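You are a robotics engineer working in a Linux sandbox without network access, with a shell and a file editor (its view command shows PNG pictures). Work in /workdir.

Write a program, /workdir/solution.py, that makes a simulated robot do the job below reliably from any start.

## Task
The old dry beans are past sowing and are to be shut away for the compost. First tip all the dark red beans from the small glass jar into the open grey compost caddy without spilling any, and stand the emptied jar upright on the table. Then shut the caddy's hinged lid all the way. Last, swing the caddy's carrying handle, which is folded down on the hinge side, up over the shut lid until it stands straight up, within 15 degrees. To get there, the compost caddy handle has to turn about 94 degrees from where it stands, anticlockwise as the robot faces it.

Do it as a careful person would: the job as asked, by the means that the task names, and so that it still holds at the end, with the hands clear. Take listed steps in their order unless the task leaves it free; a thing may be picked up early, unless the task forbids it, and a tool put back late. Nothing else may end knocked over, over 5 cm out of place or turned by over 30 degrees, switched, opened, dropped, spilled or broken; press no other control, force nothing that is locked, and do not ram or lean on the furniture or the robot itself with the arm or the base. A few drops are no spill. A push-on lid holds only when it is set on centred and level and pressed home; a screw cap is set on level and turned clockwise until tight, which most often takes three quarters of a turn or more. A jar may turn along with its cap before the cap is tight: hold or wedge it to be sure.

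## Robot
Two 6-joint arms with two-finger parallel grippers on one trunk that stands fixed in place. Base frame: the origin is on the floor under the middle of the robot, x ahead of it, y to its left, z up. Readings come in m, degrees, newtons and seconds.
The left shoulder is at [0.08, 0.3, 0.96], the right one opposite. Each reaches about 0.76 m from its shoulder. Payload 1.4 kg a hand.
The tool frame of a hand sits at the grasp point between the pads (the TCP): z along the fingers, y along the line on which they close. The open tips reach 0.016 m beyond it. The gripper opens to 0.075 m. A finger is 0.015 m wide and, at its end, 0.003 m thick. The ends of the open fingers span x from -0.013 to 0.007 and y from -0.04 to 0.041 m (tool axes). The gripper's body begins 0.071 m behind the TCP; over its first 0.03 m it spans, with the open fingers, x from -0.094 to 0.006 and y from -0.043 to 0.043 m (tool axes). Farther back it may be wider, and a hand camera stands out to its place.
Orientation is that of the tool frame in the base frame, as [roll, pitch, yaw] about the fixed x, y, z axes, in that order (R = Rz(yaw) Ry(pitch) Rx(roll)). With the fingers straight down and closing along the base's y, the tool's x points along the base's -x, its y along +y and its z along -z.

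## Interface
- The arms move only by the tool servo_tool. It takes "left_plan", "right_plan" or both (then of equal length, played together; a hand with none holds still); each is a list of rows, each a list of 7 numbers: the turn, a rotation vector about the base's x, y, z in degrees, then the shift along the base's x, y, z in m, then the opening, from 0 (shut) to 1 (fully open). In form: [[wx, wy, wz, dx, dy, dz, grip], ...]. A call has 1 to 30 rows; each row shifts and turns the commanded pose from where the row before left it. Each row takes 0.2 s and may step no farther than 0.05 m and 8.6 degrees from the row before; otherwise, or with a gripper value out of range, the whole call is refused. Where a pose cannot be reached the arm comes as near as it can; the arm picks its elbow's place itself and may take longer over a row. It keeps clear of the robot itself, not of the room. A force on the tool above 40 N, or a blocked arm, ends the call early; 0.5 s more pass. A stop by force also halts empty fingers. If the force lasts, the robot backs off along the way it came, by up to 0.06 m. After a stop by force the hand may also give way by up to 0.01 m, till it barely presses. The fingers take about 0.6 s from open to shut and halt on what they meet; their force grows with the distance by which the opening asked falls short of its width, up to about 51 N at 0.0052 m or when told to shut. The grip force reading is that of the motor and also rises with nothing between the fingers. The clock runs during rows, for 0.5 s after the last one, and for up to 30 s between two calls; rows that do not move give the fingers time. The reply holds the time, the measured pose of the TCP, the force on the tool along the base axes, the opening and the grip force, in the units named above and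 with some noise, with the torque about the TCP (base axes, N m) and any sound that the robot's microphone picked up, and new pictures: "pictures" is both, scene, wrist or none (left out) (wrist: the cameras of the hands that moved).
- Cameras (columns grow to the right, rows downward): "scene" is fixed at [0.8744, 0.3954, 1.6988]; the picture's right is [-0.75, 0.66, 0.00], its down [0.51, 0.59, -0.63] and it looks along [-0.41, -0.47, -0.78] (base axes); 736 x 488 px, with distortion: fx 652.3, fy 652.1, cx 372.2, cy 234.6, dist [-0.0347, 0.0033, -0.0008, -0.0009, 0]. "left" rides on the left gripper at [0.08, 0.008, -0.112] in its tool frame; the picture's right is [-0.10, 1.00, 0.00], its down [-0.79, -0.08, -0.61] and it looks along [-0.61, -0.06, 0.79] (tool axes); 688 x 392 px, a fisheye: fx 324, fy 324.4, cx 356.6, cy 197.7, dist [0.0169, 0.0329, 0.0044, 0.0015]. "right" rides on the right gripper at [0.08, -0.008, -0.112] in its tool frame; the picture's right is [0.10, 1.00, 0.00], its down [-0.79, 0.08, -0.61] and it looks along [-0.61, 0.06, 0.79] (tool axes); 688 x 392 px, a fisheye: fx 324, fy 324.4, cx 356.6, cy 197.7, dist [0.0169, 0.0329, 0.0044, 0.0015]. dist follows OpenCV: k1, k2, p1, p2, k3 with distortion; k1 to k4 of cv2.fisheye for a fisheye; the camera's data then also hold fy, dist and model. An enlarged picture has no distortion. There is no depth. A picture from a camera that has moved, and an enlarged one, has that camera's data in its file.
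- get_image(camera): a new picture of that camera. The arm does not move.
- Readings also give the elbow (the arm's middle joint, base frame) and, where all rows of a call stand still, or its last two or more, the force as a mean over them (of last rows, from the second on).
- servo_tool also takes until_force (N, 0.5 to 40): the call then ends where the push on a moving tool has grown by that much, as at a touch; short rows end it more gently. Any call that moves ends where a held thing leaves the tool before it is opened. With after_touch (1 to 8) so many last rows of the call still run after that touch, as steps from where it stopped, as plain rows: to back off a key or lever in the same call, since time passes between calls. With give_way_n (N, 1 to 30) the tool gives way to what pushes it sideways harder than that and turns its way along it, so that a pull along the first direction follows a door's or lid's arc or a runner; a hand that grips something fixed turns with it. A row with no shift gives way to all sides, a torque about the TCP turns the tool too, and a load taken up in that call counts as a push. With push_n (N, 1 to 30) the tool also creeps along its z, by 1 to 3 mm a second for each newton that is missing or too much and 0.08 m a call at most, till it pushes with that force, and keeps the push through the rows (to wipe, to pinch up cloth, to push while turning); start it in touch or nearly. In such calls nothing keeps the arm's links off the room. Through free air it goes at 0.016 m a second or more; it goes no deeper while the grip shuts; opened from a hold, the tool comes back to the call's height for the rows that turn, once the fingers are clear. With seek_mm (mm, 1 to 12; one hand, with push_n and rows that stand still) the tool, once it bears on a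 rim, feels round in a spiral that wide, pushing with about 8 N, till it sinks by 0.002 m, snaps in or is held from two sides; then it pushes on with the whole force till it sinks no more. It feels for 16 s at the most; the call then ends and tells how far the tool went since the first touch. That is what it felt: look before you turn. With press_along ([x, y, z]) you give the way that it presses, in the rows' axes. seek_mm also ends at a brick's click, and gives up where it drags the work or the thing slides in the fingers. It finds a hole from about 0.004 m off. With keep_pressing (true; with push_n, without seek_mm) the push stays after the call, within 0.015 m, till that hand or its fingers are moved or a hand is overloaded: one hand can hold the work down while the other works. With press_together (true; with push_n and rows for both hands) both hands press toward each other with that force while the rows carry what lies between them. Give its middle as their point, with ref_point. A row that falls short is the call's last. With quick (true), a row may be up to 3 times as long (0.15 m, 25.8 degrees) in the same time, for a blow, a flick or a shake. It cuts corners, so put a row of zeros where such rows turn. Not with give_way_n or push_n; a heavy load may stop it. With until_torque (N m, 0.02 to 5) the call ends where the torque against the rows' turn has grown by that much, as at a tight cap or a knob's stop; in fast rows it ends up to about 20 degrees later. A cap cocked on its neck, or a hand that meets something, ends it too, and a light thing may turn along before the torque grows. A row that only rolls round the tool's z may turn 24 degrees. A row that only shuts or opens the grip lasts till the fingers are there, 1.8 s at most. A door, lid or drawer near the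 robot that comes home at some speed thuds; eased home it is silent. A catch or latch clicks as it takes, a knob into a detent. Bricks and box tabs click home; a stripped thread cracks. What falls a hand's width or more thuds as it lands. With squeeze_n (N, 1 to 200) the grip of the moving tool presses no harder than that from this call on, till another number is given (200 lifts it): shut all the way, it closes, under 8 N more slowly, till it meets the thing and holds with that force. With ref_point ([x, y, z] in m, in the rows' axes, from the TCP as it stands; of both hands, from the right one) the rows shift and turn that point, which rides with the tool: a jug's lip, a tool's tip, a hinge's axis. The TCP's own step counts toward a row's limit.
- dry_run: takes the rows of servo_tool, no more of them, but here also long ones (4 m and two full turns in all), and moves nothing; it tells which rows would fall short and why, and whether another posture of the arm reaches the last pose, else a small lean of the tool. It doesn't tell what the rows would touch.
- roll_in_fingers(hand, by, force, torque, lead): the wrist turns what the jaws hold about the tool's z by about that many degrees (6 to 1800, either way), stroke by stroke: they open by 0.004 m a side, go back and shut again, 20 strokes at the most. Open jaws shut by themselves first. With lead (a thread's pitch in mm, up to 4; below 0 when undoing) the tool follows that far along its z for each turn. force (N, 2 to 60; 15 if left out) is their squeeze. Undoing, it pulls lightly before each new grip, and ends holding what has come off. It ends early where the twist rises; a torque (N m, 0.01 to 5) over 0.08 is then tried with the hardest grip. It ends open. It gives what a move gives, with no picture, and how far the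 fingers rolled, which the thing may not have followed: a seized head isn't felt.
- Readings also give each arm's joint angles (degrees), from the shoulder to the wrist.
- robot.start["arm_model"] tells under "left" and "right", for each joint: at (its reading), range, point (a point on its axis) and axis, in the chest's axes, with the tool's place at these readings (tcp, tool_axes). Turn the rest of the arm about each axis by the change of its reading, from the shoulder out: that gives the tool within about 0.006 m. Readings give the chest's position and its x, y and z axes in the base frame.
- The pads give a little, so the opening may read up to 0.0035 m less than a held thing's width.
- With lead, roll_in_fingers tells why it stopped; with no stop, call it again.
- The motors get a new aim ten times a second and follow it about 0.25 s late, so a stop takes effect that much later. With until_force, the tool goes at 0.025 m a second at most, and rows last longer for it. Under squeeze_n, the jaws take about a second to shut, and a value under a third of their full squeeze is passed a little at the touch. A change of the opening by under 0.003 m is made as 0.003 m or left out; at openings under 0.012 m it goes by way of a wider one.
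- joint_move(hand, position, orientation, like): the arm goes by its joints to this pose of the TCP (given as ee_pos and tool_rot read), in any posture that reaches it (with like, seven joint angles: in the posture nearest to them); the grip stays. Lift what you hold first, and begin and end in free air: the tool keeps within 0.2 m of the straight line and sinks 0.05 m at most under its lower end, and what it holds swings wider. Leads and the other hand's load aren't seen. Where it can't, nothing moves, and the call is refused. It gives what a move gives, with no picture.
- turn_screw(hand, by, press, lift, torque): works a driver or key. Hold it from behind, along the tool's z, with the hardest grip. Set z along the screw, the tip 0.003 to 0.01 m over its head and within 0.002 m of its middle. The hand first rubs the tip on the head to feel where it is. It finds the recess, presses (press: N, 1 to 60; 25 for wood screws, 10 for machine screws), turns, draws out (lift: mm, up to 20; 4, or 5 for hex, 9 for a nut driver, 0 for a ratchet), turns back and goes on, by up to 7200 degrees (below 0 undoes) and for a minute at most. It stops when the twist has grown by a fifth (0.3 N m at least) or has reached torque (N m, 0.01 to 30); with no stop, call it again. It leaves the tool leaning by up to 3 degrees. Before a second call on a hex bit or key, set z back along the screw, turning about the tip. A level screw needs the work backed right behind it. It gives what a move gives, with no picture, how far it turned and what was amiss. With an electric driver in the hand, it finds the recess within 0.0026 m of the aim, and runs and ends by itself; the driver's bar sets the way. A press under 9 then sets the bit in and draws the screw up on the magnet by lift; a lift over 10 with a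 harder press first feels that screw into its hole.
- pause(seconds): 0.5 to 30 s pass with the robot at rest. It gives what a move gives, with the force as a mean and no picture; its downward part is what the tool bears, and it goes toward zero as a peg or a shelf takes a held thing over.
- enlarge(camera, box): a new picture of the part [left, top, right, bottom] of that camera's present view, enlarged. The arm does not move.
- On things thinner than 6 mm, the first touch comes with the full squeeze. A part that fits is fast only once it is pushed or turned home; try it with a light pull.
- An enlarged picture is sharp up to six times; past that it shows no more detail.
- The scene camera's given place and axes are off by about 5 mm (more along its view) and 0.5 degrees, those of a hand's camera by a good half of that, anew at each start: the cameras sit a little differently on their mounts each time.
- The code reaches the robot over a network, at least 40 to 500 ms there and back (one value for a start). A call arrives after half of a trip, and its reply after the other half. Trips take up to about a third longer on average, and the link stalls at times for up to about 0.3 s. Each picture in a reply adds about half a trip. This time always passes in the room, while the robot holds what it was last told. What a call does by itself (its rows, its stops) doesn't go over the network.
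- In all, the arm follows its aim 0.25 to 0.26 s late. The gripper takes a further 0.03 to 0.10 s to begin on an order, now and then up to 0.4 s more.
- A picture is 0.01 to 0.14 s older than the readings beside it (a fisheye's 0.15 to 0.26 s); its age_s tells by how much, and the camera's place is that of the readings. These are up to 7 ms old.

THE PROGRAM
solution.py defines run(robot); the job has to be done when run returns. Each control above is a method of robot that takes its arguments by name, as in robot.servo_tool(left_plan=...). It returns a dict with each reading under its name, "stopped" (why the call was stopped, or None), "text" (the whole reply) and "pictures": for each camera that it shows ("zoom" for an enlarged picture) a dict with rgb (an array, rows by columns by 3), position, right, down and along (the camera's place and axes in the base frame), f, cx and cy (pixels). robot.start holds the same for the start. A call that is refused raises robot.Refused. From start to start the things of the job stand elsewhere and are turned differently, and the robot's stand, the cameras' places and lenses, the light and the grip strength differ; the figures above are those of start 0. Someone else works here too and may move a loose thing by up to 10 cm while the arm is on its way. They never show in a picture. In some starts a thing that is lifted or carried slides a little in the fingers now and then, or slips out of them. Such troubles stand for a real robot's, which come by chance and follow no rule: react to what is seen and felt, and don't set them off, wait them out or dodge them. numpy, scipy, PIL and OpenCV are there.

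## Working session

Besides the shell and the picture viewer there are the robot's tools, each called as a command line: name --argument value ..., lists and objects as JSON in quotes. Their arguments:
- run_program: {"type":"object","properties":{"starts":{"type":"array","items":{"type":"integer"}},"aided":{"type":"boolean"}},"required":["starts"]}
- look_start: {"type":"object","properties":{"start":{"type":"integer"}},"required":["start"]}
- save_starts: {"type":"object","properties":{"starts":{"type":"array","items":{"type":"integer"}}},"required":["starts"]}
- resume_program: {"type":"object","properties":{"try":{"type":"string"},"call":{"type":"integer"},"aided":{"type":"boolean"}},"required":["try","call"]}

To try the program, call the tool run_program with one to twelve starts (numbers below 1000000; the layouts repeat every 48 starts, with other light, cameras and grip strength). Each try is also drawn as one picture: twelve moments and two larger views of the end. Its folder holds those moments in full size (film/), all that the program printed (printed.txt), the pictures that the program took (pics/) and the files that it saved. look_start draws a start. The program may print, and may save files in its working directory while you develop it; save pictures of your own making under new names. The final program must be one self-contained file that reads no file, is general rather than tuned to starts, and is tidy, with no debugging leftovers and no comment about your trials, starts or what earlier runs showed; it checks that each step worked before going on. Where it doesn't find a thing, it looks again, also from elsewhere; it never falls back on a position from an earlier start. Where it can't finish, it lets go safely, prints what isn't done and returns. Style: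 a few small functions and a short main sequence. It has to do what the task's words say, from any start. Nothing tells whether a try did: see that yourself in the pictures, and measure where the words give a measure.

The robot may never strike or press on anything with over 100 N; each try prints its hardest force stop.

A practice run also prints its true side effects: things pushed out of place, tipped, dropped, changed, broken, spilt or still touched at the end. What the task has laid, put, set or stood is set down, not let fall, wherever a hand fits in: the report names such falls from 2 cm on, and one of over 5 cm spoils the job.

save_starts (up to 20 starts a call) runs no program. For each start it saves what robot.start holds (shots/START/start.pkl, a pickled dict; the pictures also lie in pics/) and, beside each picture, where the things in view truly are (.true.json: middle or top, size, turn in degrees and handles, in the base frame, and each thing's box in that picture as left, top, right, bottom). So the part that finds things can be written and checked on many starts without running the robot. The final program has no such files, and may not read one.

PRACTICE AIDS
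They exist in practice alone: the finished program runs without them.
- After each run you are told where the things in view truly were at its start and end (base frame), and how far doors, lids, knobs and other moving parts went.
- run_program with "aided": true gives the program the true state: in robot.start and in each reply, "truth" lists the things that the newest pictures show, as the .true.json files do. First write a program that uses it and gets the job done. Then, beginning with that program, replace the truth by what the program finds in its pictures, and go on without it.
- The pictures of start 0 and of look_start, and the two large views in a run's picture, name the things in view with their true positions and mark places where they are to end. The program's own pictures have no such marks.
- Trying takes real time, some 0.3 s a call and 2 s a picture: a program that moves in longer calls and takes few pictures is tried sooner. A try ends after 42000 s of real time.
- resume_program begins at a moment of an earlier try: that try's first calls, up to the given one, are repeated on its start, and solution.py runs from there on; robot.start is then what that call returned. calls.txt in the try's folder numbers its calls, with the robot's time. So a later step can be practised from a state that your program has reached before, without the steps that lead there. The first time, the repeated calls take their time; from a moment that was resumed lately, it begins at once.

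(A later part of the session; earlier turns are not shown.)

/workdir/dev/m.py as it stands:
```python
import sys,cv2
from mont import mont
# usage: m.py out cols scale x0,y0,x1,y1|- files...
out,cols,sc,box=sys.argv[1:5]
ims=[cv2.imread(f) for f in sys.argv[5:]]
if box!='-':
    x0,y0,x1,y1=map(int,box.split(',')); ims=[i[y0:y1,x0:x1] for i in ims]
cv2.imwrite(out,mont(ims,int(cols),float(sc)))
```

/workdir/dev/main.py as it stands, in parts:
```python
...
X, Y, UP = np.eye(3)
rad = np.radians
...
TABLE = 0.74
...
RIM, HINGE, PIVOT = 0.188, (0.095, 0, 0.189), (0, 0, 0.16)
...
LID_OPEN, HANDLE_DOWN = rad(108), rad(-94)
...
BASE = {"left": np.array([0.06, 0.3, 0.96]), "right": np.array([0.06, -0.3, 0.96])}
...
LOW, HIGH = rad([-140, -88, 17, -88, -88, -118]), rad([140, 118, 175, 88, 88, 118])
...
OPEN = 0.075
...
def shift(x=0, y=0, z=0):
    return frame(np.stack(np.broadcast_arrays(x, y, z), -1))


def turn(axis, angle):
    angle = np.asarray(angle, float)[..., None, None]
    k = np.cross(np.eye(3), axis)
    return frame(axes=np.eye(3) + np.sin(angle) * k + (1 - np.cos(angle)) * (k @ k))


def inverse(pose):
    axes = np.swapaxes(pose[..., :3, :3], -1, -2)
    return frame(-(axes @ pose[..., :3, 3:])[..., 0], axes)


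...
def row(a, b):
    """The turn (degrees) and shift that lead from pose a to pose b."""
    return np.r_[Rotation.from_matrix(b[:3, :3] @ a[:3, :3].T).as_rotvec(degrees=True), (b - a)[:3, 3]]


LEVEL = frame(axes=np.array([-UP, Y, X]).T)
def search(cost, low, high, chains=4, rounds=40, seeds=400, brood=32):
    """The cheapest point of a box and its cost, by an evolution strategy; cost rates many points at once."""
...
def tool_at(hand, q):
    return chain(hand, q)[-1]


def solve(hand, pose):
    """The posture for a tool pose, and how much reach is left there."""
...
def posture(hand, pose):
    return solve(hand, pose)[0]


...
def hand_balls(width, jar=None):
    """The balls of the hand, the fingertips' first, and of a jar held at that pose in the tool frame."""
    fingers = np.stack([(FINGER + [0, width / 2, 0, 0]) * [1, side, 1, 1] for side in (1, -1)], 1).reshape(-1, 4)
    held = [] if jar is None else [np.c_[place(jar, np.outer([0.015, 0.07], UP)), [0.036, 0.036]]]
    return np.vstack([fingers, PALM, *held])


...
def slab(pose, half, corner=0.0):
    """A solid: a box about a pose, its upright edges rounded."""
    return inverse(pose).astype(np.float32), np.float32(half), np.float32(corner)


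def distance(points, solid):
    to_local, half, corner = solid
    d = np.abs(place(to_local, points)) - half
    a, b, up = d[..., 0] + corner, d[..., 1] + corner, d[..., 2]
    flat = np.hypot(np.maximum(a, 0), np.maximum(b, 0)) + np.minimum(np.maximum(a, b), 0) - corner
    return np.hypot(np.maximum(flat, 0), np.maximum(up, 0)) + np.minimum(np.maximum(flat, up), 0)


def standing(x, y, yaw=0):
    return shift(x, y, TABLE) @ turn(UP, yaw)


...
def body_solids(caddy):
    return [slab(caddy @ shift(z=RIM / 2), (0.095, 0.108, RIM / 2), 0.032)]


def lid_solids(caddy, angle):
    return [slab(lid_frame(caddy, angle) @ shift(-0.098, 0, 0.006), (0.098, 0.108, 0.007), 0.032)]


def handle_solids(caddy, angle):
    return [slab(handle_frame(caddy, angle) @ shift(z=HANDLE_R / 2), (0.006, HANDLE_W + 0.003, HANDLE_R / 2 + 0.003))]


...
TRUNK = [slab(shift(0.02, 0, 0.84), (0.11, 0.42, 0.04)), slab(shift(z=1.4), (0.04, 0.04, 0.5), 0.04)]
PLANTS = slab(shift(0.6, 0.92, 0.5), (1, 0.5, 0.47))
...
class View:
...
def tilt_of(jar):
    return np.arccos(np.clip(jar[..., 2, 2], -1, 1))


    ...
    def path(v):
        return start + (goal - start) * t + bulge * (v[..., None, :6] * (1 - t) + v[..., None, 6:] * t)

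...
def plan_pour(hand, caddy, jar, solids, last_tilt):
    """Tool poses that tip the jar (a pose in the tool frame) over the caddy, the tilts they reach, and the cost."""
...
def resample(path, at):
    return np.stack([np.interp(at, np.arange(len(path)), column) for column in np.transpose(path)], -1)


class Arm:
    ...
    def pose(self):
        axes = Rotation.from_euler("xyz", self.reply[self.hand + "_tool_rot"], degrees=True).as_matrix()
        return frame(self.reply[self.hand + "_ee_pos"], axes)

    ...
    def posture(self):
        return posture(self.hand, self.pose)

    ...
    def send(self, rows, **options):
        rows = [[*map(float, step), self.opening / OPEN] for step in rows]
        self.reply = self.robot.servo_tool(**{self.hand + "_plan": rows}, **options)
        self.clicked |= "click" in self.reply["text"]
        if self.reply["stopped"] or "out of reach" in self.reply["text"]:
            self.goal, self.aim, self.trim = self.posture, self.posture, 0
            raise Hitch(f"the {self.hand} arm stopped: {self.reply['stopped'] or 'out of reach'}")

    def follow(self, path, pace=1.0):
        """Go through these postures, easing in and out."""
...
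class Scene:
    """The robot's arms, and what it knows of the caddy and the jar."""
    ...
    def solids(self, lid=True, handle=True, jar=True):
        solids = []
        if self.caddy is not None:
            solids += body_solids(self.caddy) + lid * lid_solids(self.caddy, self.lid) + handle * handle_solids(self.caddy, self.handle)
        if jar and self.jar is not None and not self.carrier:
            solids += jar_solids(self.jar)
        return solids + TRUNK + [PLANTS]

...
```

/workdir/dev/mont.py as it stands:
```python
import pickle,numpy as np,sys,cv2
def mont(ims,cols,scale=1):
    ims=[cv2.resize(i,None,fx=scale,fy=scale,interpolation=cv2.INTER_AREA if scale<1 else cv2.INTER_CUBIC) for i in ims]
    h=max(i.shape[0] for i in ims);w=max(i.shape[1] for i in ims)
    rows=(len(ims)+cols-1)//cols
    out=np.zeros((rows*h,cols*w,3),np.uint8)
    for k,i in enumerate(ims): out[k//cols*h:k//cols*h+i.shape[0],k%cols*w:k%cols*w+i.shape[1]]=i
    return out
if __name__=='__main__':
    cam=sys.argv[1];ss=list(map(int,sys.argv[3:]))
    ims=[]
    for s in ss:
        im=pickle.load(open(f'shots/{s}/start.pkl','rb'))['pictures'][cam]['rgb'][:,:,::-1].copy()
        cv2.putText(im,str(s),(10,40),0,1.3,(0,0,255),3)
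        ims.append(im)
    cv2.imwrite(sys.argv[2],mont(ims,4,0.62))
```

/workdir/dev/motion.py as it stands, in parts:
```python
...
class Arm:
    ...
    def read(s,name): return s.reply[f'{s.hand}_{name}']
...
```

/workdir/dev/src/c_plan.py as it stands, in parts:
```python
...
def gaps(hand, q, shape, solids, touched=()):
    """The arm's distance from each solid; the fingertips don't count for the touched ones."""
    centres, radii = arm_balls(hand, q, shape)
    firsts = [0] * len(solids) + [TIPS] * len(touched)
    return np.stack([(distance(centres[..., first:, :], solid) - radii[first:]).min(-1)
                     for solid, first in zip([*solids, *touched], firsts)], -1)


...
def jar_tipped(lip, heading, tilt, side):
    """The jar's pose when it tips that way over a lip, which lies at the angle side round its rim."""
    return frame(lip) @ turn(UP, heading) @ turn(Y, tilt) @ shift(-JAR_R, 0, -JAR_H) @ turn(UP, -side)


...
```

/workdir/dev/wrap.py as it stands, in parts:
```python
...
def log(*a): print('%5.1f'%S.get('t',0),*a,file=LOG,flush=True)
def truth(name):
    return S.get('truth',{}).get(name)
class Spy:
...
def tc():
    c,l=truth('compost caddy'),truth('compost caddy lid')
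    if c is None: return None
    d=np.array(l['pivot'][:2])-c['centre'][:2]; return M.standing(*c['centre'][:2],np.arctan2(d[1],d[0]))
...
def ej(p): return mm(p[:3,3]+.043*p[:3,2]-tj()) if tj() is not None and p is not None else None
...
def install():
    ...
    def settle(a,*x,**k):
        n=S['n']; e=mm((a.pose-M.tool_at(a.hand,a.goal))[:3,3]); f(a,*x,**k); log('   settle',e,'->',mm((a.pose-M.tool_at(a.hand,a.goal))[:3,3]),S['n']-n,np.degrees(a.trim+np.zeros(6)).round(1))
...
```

View /workdir/dev/v.png

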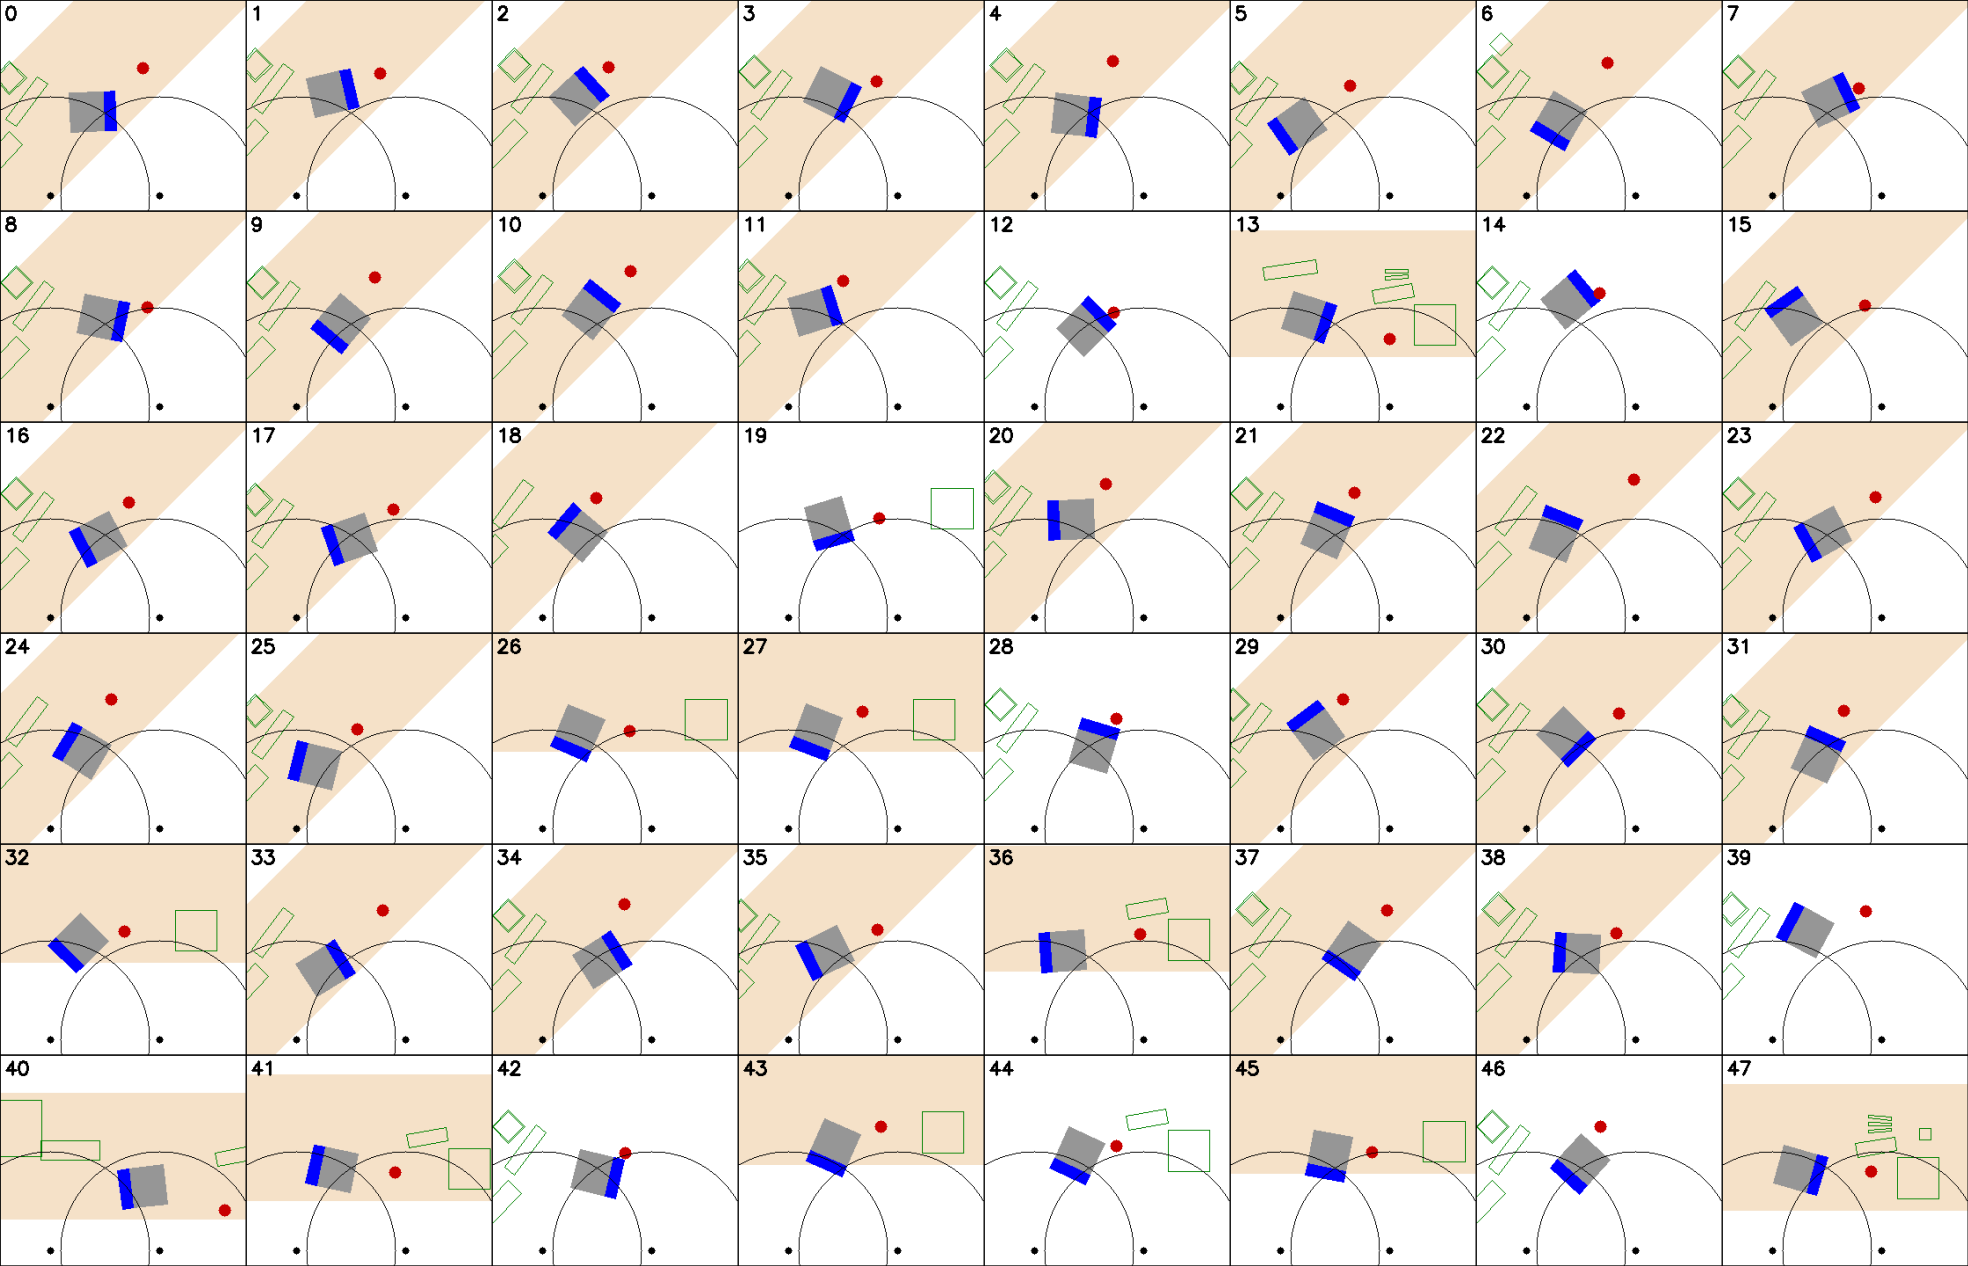

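```bash
cd /workdir; cat > dev/x1.py <<'E'
"""experiment: film the pour"""
import sys,pickle; sys.path.insert(0,'/workdir/dev')
import wrap, main as M, numpy as np
from main import *
def run(robot):
    wrap.install(); r=wrap.Spy(robot); scene=Scene(r)
    for a in scene.arms: a.opening=OPEN
    arm=scene.arms[1]; arm.opening=0; arm.load=2.2
    scene.caddy=wrap.tc()
    arm.jar=inverse(shift(0,0,.062)@turn(Y,rad(24))@LEVEL)
    poses,_=plan_pour('right',scene.caddy,arm.jar,scene.solids(),rad(122)); path=posture('right',poses)
    arm.follow(path[:7],.5); arm.settle(.005)
    out=[]
    for q in resample(path,np.linspace(7,14,19)):
        a=tool_at('right',arm.goal); b=tool_at('right',q); arm.goal=q
        arm.send([row(a,b)/2]*2,pictures='both')
        t=wrap.truth('jar of bean seeds'); out.append(dict(p=arm.reply['pictures'],t=t,pose=arm.pose,c=scene.caddy))
        wrap.log(t['tilt'],np.degrees(tilt_of(arm.pose@arm.jar)).round(),wrap.ej(arm.pose@arm.jar),t)
    pickle.dump(out,open('out.pkl','wb'))
E
cat > solution.py <<'E'
import sys; sys.path.insert(0,'/workdir/dev')
from x1 import run
E
```

```text
(no output)
```

resume_program --try "018_start0" --call 28 --aided true

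```text
start 0: the program ran to its end; ended at 105 s after 22 calls; force stops 0; side effects: seed jar tipped; seed jar is still touched; picture: runs/019_start0/film.png
truly, at the start (base frame, m): jar of bean seeds middle [0.759, -0.207, 0.783], turned -17.0 degrees; compost caddy middle [0.521, 0.096, 0.834], turned -178.0 degrees; patio table top [0.647, 0.173, 0.74], turned -45.0 degrees; compost caddy lid middle [0.525, -0.035, 1.019], turned to 108.0 degrees (shut 0.0, open 108.0); compost caddy handle middle [0.524, 0.002, 0.893], turned to -94.0 degrees (shut -94.0, open 94.0); garden trowel middle [0.577, 0.428, 0.755], turned -37.0 degrees; watering can middle [0.262, 0.601, 0.846], turned 135.0 degrees; sponge middle [0.081, 0.456, 0.756]; leaf stalk middle [0.579, 0.61, 1.02], turned to -0.0 degrees (shut 0.0, open 60.0); elephant ear plant middle [0.707, 0.523, 0.898], turned -45.0 degrees; grey clay pot middle [0.707, 0.524, 0.812], turned -45.0 degrees
truly, at the end (base frame, m): jar of bean seeds middle [0.54, 0.154, 1.097], turned 11.0 degrees; compost caddy middle [0.521, 0.096, 0.834], turned -178.0 degrees; patio table top [0.647, 0.173, 0.74], turned -45.0 degrees; compost caddy lid middle [0.525, -0.035, 1.019], turned to 108.0 degrees (shut 0.0, open 108.0); compost caddy handle middle [0.524, 0.002, 0.893], turned to -94.0 degrees (shut -94.0, open 94.0); watering can middle [0.262, 0.601, 0.846], turned 135.0 degrees; leaf stalk middle [0.579, 0.61, 1.02], turned to -0.0 degrees (shut 0.0, open 60.0); leaf stalk middle [0.803, 0.45, 1.17], turned to 0.0 degrees (shut 0.0, open 60.0); leaf stalk middle [0.941, 0.281, 1.064], turned to -0.0 degrees (shut 0.0, open 60.0); sponge middle [0.081, 0.456, 0.756]
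truly, parts that move: compost caddy lid turns from 0 (shut) to 108 (open) degrees: 108 at the start, 108 to 108 on the way, 108 at the end; compost caddy handle turns from -94 (shut) to 94 (open) degrees: -94 at the start, -94 to -94 on the way, -94 at the end; leaf stalk turns from 0 (shut) to 60 (open) degrees: -0 at the start, -0 to -0 on the way, -0 at the end; leaf stalk turns from 0 (shut) to 60 (open) degrees: -0 at the start, -0 to -0 on the way, -0 at the end; leaf stalk turns from 0 (shut) to 60 (open) degrees: 0 at the start, 0 to 0 on the way, 0 at the end; leaf stalk turns from 0 (shut) to 60 (open) degrees: -0 at the start, -0 to -0 on the way, -0 at the end
```

```bash
cd /workdir/dev; cut -c1-200 ../runs/019_start0/log.txt; cat > f1.py <<'E'
import pickle,cv2,sys,numpy as np
from mont import mont
o=pickle.load(open(sys.argv[1]+'/out.pkl','rb')); x0,y0,x1,y1=map(int,sys.argv[2].split(','))
ims=[]
for k in o[int(sys.argv[3]):int(sys.argv[4])]:
    a=cv2.resize(k['p']['scene']['rgb'][y0:y1,x0:x1,::-1],(400,400),interpolation=cv2.INTER_CUBIC); cv2.putText(a,str(k['t']['tilt']),(5,30),0,1,(0,0,255),2)
    b=cv2.resize(k['p']['right']['rgb'][0:300,160:560,::-1],(400,300)); ims.append(np.vstack([a,b]))
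cv2.imwrite('v.png',mont(ims,5))
E
python f1.py ../runs/019_start0 300,200,540,440 3 13
```

```text
 73.7    settle [ 4  7 11] -> [-3  2  2] 2 [-1.1 -1.2  2.6  1.3  3.  -1.7]
 75.0 82 84.0 [ 0 -2 12] {'name': 'jar of bean seeds', 'centre': [0.509, 0.184, 1.005], 'size': [0.068, 0.066, 0.085], 'yaw': -22.0, 'tilt': 82, 'foot_top_z': [0.956, 1.055]}
 76.6 83 86.0 [ 0 -3 12] {'name': 'jar of bean seeds', 'centre': [0.51, 0.186, 1.007], 'size': [0.068, 0.066, 0.085], 'yaw': -18.0, 'tilt': 83, 'foot_top_z': [0.958, 1.055]}
 78.2 85 88.0 [ 0 -3 12] {'name': 'jar of bean seeds', 'centre': [0.512, 0.183, 1.007], 'size': [0.068, 0.066, 0.085], 'yaw': -15.0, 'tilt': 85, 'foot_top_z': [0.959, 1.054]}
 79.8 87 89.0 [ 0 -4 11] {'name': 'jar of bean seeds', 'centre': [0.514, 0.183, 1.01], 'size': [0.068, 0.066, 0.085], 'yaw': -12.0, 'tilt': 87, 'foot_top_z': [0.963, 1.056]}
 81.4 89 92.0 [-1 -4 11] {'name': 'jar of bean seeds', 'centre': [0.518, 0.182, 1.017], 'size': [0.068, 0.066, 0.085], 'yaw': -8.0, 'tilt': 89, 'foot_top_z': [0.971, 1.062]}
 83.1 91 94.0 [-1 -5 11] {'name': 'jar of bean seeds', 'centre': [0.519, 0.181, 1.022], 'size': [0.068, 0.066, 0.085], 'yaw': -5.0, 'tilt': 91, 'foot_top_z': [0.976, 1.067]}
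 84.8 93 96.0 [-2 -5 11] {'name': 'jar of bean seeds', 'centre': [0.521, 0.179, 1.026], 'size': [0.068, 0.066, 0.085], 'yaw': -2.0, 'tilt': 93, 'foot_top_z': [0.978, 1.073]}
 86.3 95 98.0 [-2 -4 10] {'name': 'jar of bean seeds', 'centre': [0.523, 0.177, 1.034], 'size': [0.068, 0.066, 0.085], 'yaw': 1.0, 'tilt': 95, 'foot_top_z': [0.985, 1.083]}
 88.0 97 100.0 [-3 -4 10] {'name': 'jar of bean seeds', 'centre': [0.525, 0.174, 1.039], 'size': [0.068, 0.066, 0.085], 'yaw': 3.0, 'tilt': 97, 'foot_top_z': [0.989, 1.09]}
 89.6 100 103.0 [-2 -5  9] {'name': 'jar of bean seeds', 'centre': [0.527, 0.173, 1.051], 'size': [0.068, 0.066, 0.085], 'yaw': 6.0, 'tilt': 100, 'foot_top_z': [0.999, 1.104]}
 91.3 102 105.0 [-2 -5  8] {'name': 'jar of bean seeds', 'centre': [0.528, 0.171, 1.061], 'size': [0.068, 0.066, 0.085], 'yaw': 7.0, 'tilt': 102, 'foot_top_z': [1.006, 1.115]}
 92.9 104 107.0 [-3 -6  8] {'name': 'jar of bean seeds', 'centre': [0.53, 0.169, 1.065], 'size': [0.068, 0.066, 0.085], 'yaw': 8.0, 'tilt': 104, 'foot_top_z': [1.009, 1.12]}
 94.5 106 109.0 [-4 -5  9] {'name': 'jar of bean seeds', 'centre': [0.532, 0.167, 1.066], 'size': [0.068, 0.066, 0.085], 'yaw': 8.0, 'tilt': 106, 'foot_top_z': [1.01, 1.123]}
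 96.1 108 111.0 [-4 -6  8] {'name': 'jar of bean seeds', 'centre': [0.534, 0.165, 1.07], 'size': [0.068, 0.066, 0.085], 'yaw': 9.0, 'tilt': 108, 'foot_top_z': [1.012, 1.127]}
 97.7 110 113.0 [-5 -5  7] {'name': 'jar of bean seeds', 'centre': [0.535, 0.163, 1.072], 'size': [0.068, 0.066, 0.085], 'yaw': 9.0, 'tilt': 110, 'foot_top_z': [1.014, 1.131]}
 99.3 113 116.0 [-5 -6  7] {'name': 'jar of bean seeds', 'centre': [0.535, 0.16, 1.082], 'size': [0.068, 0.066, 0.085], 'yaw': 10.0, 'tilt': 113, 'foot_top_z': [1.022, 1.142]}
100.9 116 118.0 [-5 -6  6] {'name': 'jar of bean seeds', 'centre': [0.536, 0.158, 1.09], 'size': [0.068, 0.066, 0.085], 'yaw': 11.0, 'tilt': 116, 'foot_top_z': [1.029, 1.151]}
102.5 118 121.0 [-5 -6  5] {'name': 'jar of bean seeds', 'centre': [0.538, 0.157, 1.095], 'size': [0.068, 0.066, 0.085], 'yaw': 11.0, 'tilt': 118, 'foot_top_z': [1.033, 1.157]}
104.1 120 122.0 [-6 -6  6] {'name': 'jar of bean seeds', 'centre': [0.54, 0.154, 1.097], 'size': [0.068, 0.066, 0.085], 'yaw': 11.0, 'tilt': 120, 'foot_top_z': [1.035, 1.159]}
```

View /workdir/dev/v.png

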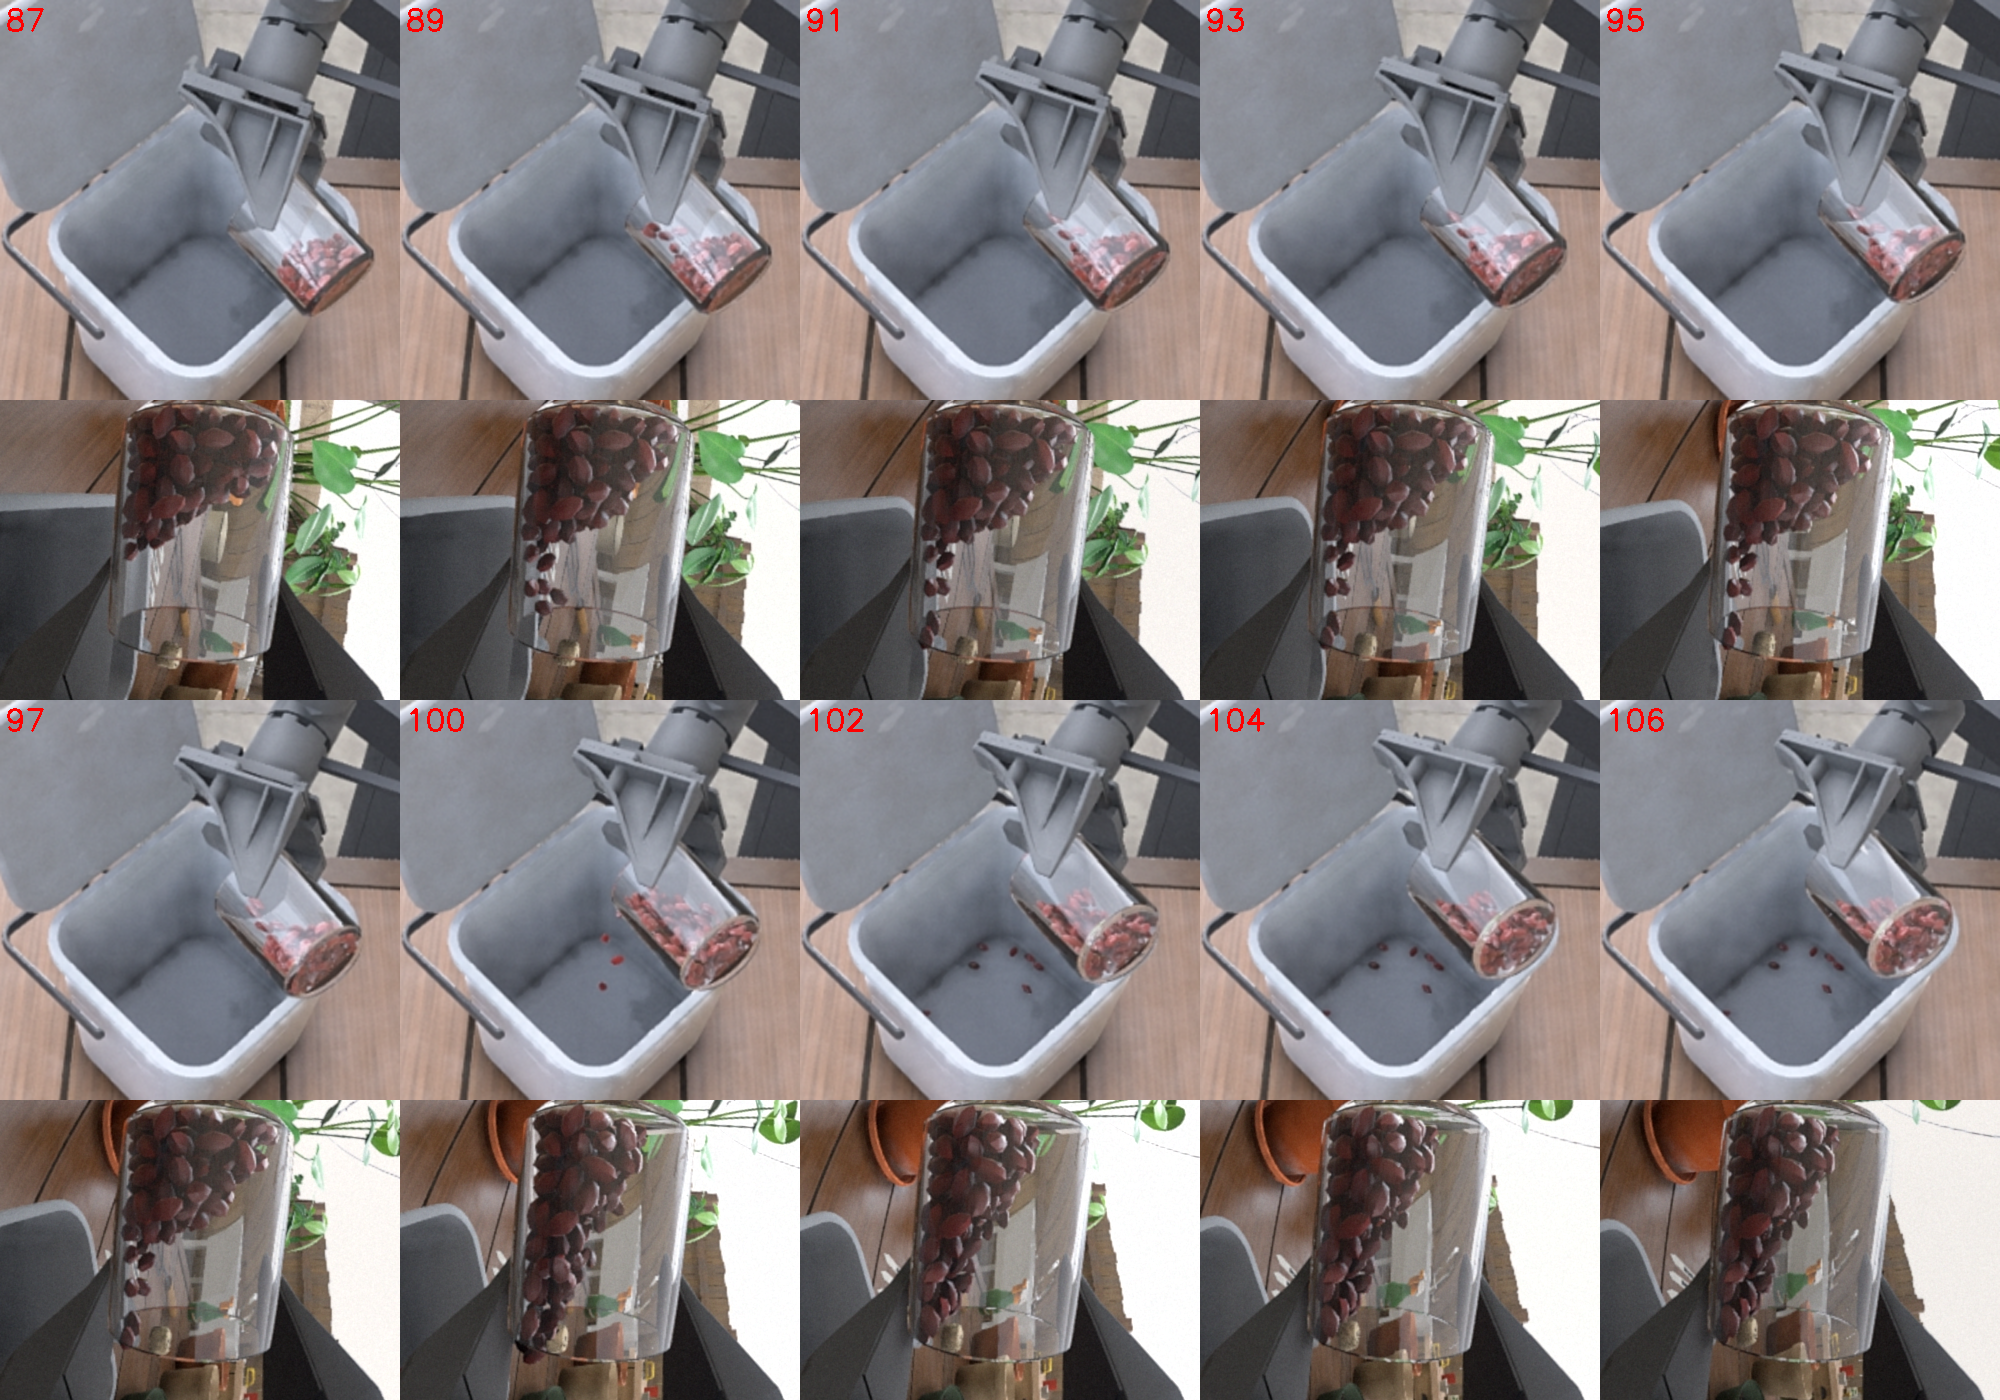

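```bash
cd /workdir/dev; python f1.py ../runs/019_start0 300,200,540,440 14 19
```

```text
(no output)
```

View /workdir/dev/v.png

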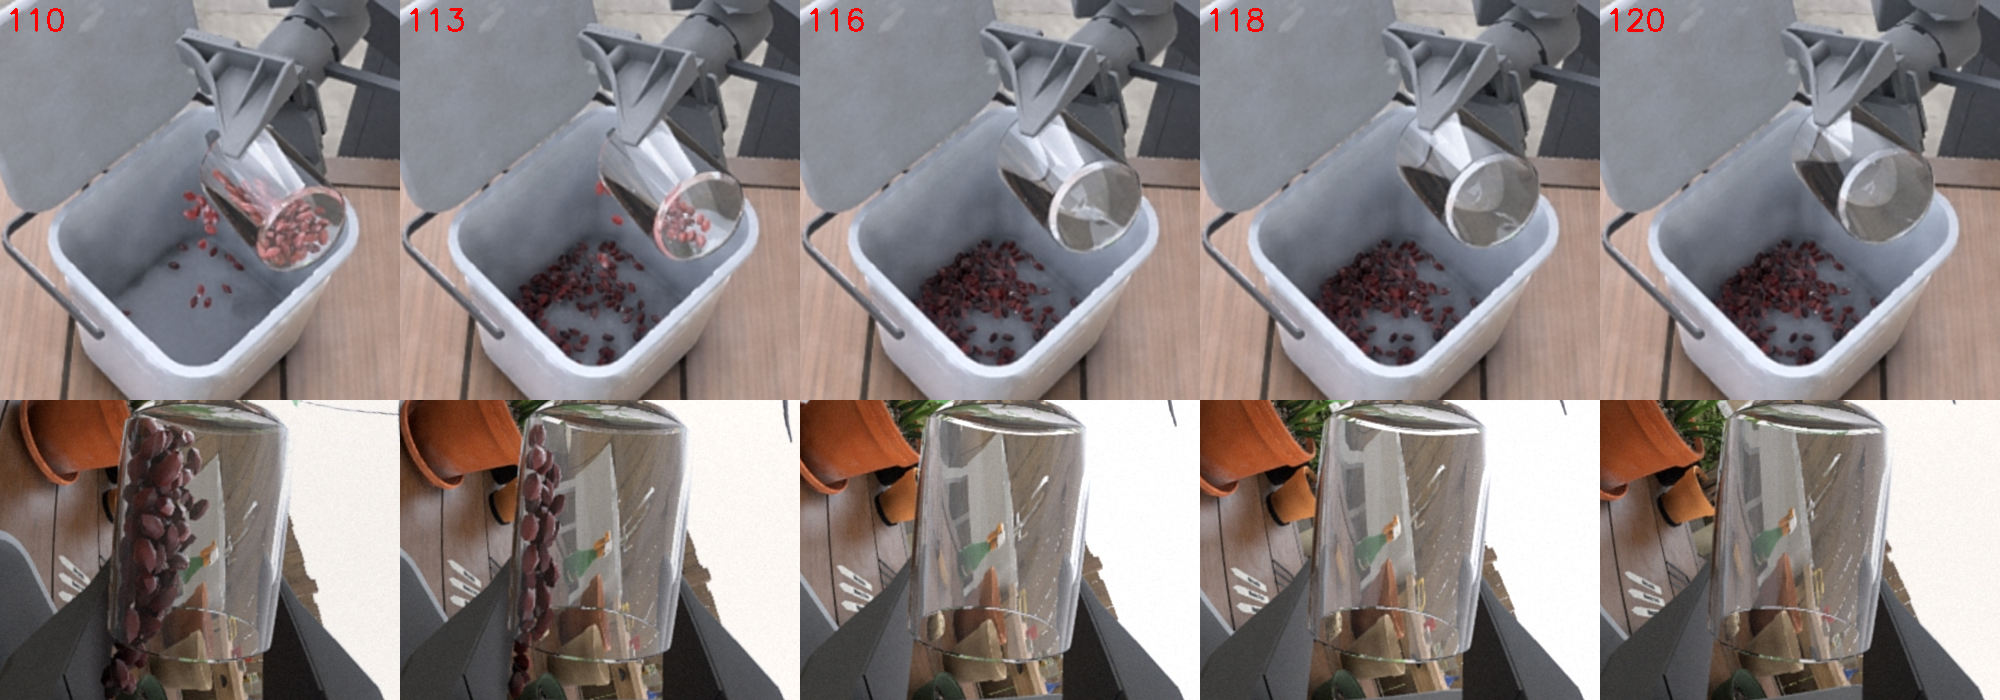

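```bash
cd /workdir/dev; P=../runs/018_start0; python -c "
import cv2;print(cv2.imread('$P/film/05_93s.png').shape)"; python m.py v.png 3 2 250,130,570,470 $P/film/04_68s.png $P/film/05_93s.png $P/film/06_117s.png; ls ../runs; 
```

```text
(400, 640, 3)
002_start1
005_start0
006_start8
007_start32
008_start14
008_start15
008_start33
008_start43
009_start41
010_start41
011_start41
012_start41
013_start26
013_start41
014_start26
014_start41
015_start35
016_start0
016_start15
016_start8
017_start35
018_start0
019_start0
```

View /workdir/dev/v.png

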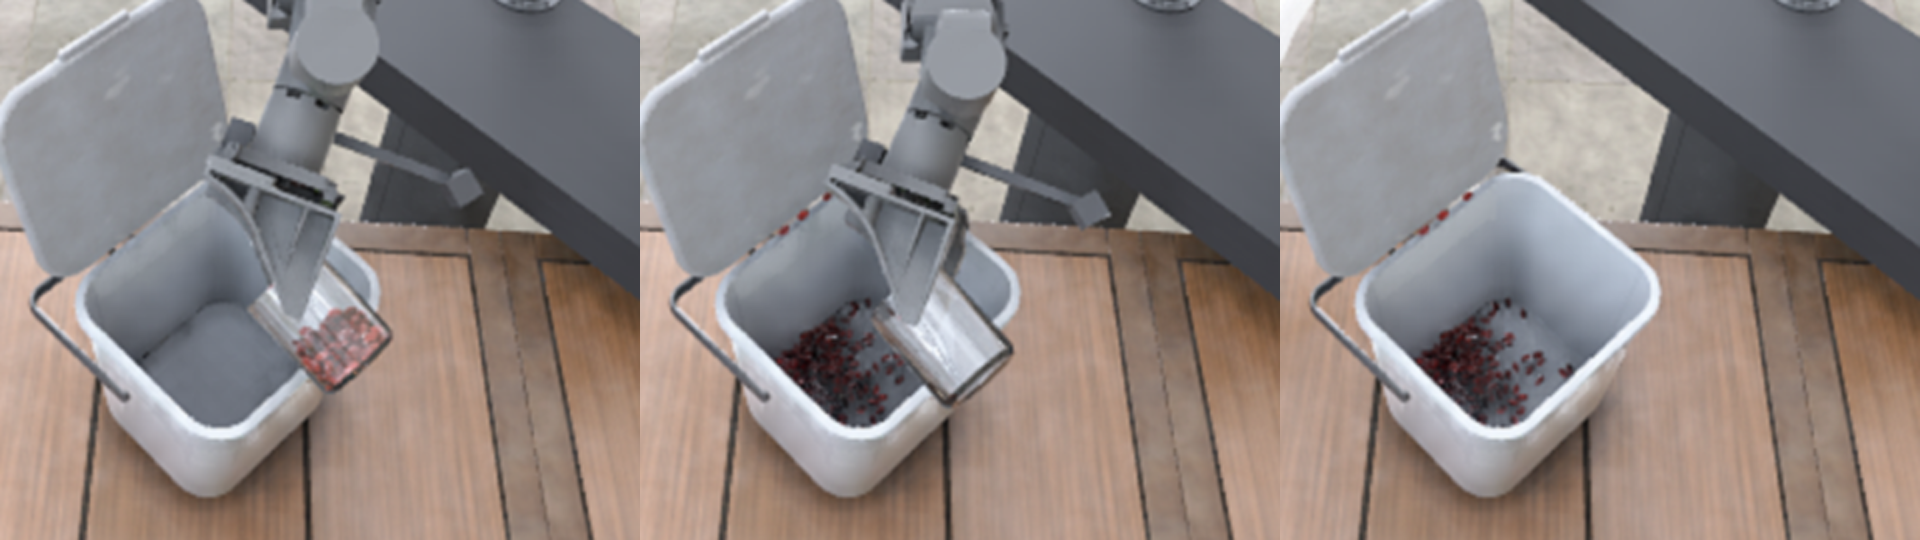

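```bash
cd /workdir/dev; cat > e6.py <<'E'
import sys,pickle,time; sys.path.insert(0,'/workdir/dev/src')
from c_plan import *
np.set_printoptions(precision=0,suppress=True,linewidth=170)
L=pickle.load(open('/workdir/dev/layouts.pkl','rb'))
deg=np.degrees
def room(caddy,lip,heading,tilt):
    spout=(turn(UP,heading)@turn(Y,tilt))[...,None,:3,:3]; across,along=spout[...,1],spout[...,2]
    edge,speed=np.array([[-1,0],[1,0],[-1,.45],[1,.45]]).T[...,None]
    start=lip[...,None,:]+.018*edge*across; v=speed*along+.1*edge*across
    drop=np.maximum(start[...,2]-TABLE-RIM,0); t=(v[...,2]+np.sqrt(v[...,2]**2+2*9.8*drop))/9.8
    return -distance(start+v*t[...,None],slab(caddy,(.086,.099,9),.025)).max(-1)
def best(s,tilt,p=24,h=.06,hand='right'):
    c=standing(*L[s]['caddy']); W=TRUNK+[PLANTS]+body_solids(c)+lid_solids(c,LID_OPEN)+handle_solids(c,HANDLE_DOWN)
    jar=inverse(shift(0,0,h)@turn(Y,rad(p))@LEVEL); out=c[:3,3]-BASE[hand]; ahead=np.arctan2(out[1],out[0]); sh=hand_balls(.066,jar)
    def parts(v):
        lip=c[:3,3]+RIM*UP+v[:,:3]; hd=ahead+v[:,3]+v[:,4]; q,sl=solve(hand,jar_tipped(lip,hd,tilt,v[:,4])@inverse(jar))
        return q,sl,gaps(hand,q,sh,W).min(-1),room(c,lip,hd,tilt)
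    def cost(v):
        q,sl,g,r=parts(v); m=np.minimum(q-LOW,HIGH-q).min(-1)
        return np.abs(v[:,4])+50*(np.maximum(-m,0)+10*np.maximum(.002-sl,0)+10*np.maximum(.022-g,0)+10*np.maximum(.03-r,0))+v[:,2]
    o=[]
    for sd in ([0,1.7],[-1.7,0]):
        v,k=search(cost,[-.09,-.09,.02,-1.8,sd[0]],[.09,.09,.25,1.8,sd[1]],chains=5,rounds=70); q,sl,g,r=parts(v[None])
        o.append((k,'%4.0f z%3.0f%s'%(deg(v[4]),v[2]*1e3,'*' if k>abs(v[4])+v[2]+.05 else ' ')))
    return min(o)[1]
H=[0,1,2,3,4,6,7,8,11,13,14,19,26,27,30,32,39,43,44,45,47,15]
for s in H[int(sys.argv[1])::2]: print('%2d'%s,*[best(s,rad(t)) for t in (110,114,118,122)],'| p30',*[best(s,rad(t),30,.047) for t in (114,122)],'| p16',*[best(s,rad(t),16,.074) for t in (114,122)],flush=True)
E
export OMP_NUM_THREADS=1 OPENBLAS_NUM_THREADS=1; python e6.py 0 > a.txt & python e6.py 1 > b.txt; wait; sort -n a.txt b.txt
```

```text
 0    7 z 22     6 z 22     5 z 22     4 z 25  | p30    5 z 22     4 z 28  | p16    6 z 22     5 z 22 
 1   27 z 25    28 z 33    29 z 42    32 z 51  | p30   34 z 47   -74 z 81  | p16   25 z 22    22 z 23 
 2  -18 z 22   -17 z 26    18 z 33    19 z 42  | p30   21 z 37    23 z 49  | p16  -16 z 22    14 z 24 
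 3   26 z 28    25 z 34    24 z 38    25 z 44  | p30   27 z 42    30 z 54  | p16   25 z 22    21 z 23 
 4    6 z 22     5 z 22     4 z 22     4 z 25  | p30    4 z 22     4 z 28  | p16    6 z 22     5 z 22 
 6    5 z 23    -5 z 22    -4 z 22    -3 z 26  | p30   -4 z 22    -3 z 32  | p16   -6 z 22    -4 z 22 
 7   -5 z 24     5 z 22     4 z 22     4 z 29  | p30    5 z 23     3 z 33  | p16    6 z 22     4 z 22 
 8    5 z 22     5 z 22     4 z 22     4 z 25  | p30    4 z 22     4 z 28  | p16    5 z 22     4 z 22 
11   28 z 26    30 z 35   -77 z 82    34 z 54  | p30   35 z 49    49 z 67  | p16   26 z 22    23 z 22 
13   28 z 31    27 z 37    26 z 40    27 z 46  | p30   29 z 44    33 z 56  | p16   26 z 22    24 z 23 
14  -21 z 23    22 z 31    22 z 38    25 z 47  | p30   25 z 41    29 z 52  | p16  -20 z 22    17 z 22 
15   17 z 22    15 z 22    16 z 29   -76 z 85  | p30  -19 z 36   -21 z 47  | p16   16 z 22    11 z 22 
19  -27 z 32   -26 z 37   -25 z 42   -25 z 47  | p30  -25 z 41   -25 z 51  | p16  -27 z 24   -23 z 33 
26  -17 z 22   -14 z 22   -12 z 22   -11 z 22  | p30  -19 z 34   -22 z 47  | p16  -15 z 22   -12 z 22 
27  -27 z 22   -28 z 32   -30 z 41   -34 z 53  | p30  -34 z 48   -46 z 65  | p16  -25 z 22   -22 z 22 
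30   39 z127    37 z123    33 z 97    33 z 96  | p30   38 z111   -75 z229  | p16   38 z132    35 z 89 
32  -27 z 29   -28 z 37   -29 z 44   -31 z 52  | p30  -32 z 46    74 z 81  | p16  -24 z 22   -22 z 26 
39   27 z 26    28 z 36    77 z 82   -76 z 85  | p30   34 z 48   -74 z 81  | p16   24 z 22    23 z 23 
43  -17 z 22   -15 z 22   -14 z 22   -13 z 23  | p30  -21 z 36   -25 z 50  | p16  -16 z 22   -13 z 22 
44  -12 z 22   -11 z 22    -9 z 22    -8 z 22  | p30  -10 z 23    -8 z 33  | p16  -12 z 22    -9 z 22 
45  -10 z 22    -9 z 22    -9 z 22    -8 z 22  | p30   -9 z 22    -8 z 32  | p16  -10 z 22    -9 z 22 
47   16 z 22    15 z 22    13 z 23    13 z 25  | p30   15 z 32    13 z 40  | p16   16 z 22    13 z 22 
```

```bash
cd /workdir/dev; python - <<'E'
import re
s=open('e6.py').read()
s=s.replace("o.append((k,'%4.0f z%3.0f%s'%(deg(v[4]),v[2]*1e3,'*' if k>abs(v[4])+v[2]+.05 else ' ')))","P=jar_tipped(c[:3,3]+RIM*UP+v[:3],ahead+v[3]+v[4],tilt,v[4])@inverse(jar); o.append((k,'%2d side %4.0f bear %4.0f lip %s q %s sl %3.0f gap %3.0f room %3.0f fk %.4f'%(s,deg(v[4]),deg(v[3]),v[:3]*1e3,deg(q[0]),sl[0]*1e3,g[0]*1e3,r[0]*1e3,np.abs(tool_at(hand,q[0])-P).max())))")
s=s[:s.index('for s in H[')]+"for s in H[:12]: print(best(s,rad(118)))\n"
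open('e7.py','w').write(s)
E
python e7.py
```

```text
 0 side    5 bear  103 lip [-38. -36.  22.] q [ 56.  65.  24.  80. -52. -97.] sl   2 gap  22 room  31 fk 0.0000
 1 side   29 bear   79 lip [-23. -37.  42.] q [  48.   67.   24.   41.  -41. -118.] sl   2 gap  22 room  30 fk 0.0000
 2 side   18 bear   96 lip [-29. -22.  35.] q [  51.   66.   25.   52.  -44. -118.] sl   2 gap  22 room  30 fk 0.0000
 3 side   24 bear   90 lip [-43.   2.  38.] q [  48.   67.   24.   46.  -42. -118.] sl   2 gap  22 room  30 fk 0.0000
 4 side    4 bear  103 lip [-45. -28.  22.] q [ 59.  65.  24.  83. -52. -94.] sl   2 gap  22 room  30 fk 0.0000
 6 side   -4 bear -103 lip [-38. -23.  22.] q [28. 65. 24. 81. 52. 97.] sl   2 gap  22 room  30 fk 0.0000
 7 side    4 bear  103 lip [-29. -32.  22.] q [ 45.  65.  24.  80. -51. -98.] sl   2 gap  22 room  30 fk 0.0000
 8 side    4 bear  103 lip [-46. -25.  22.] q [ 51.  65.  24.  84. -52. -94.] sl   2 gap  22 room  30 fk 0.0000
11 side   31 bear   76 lip [-18. -40.  44.] q [  53.   68.   24.   40.  -41. -118.] sl   2 gap  22 room  30 fk 0.0000
13 side   26 bear   87 lip [-42.  -3.  40.] q [  57.   67.   24.   45.  -42. -118.] sl   2 gap  22 room  30 fk 0.0000
14 side   22 bear   92 lip [-41.  -8.  38.] q [  47.   67.   24.   49.  -43. -118.] sl   2 gap  22 room  30 fk 0.0000
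19 side  -25 bear  -89 lip [  8. -37.  42.] q [ 20.  67.  24.  46.  42. 118.] sl   2 gap  22 room  30 fk 0.0000
```

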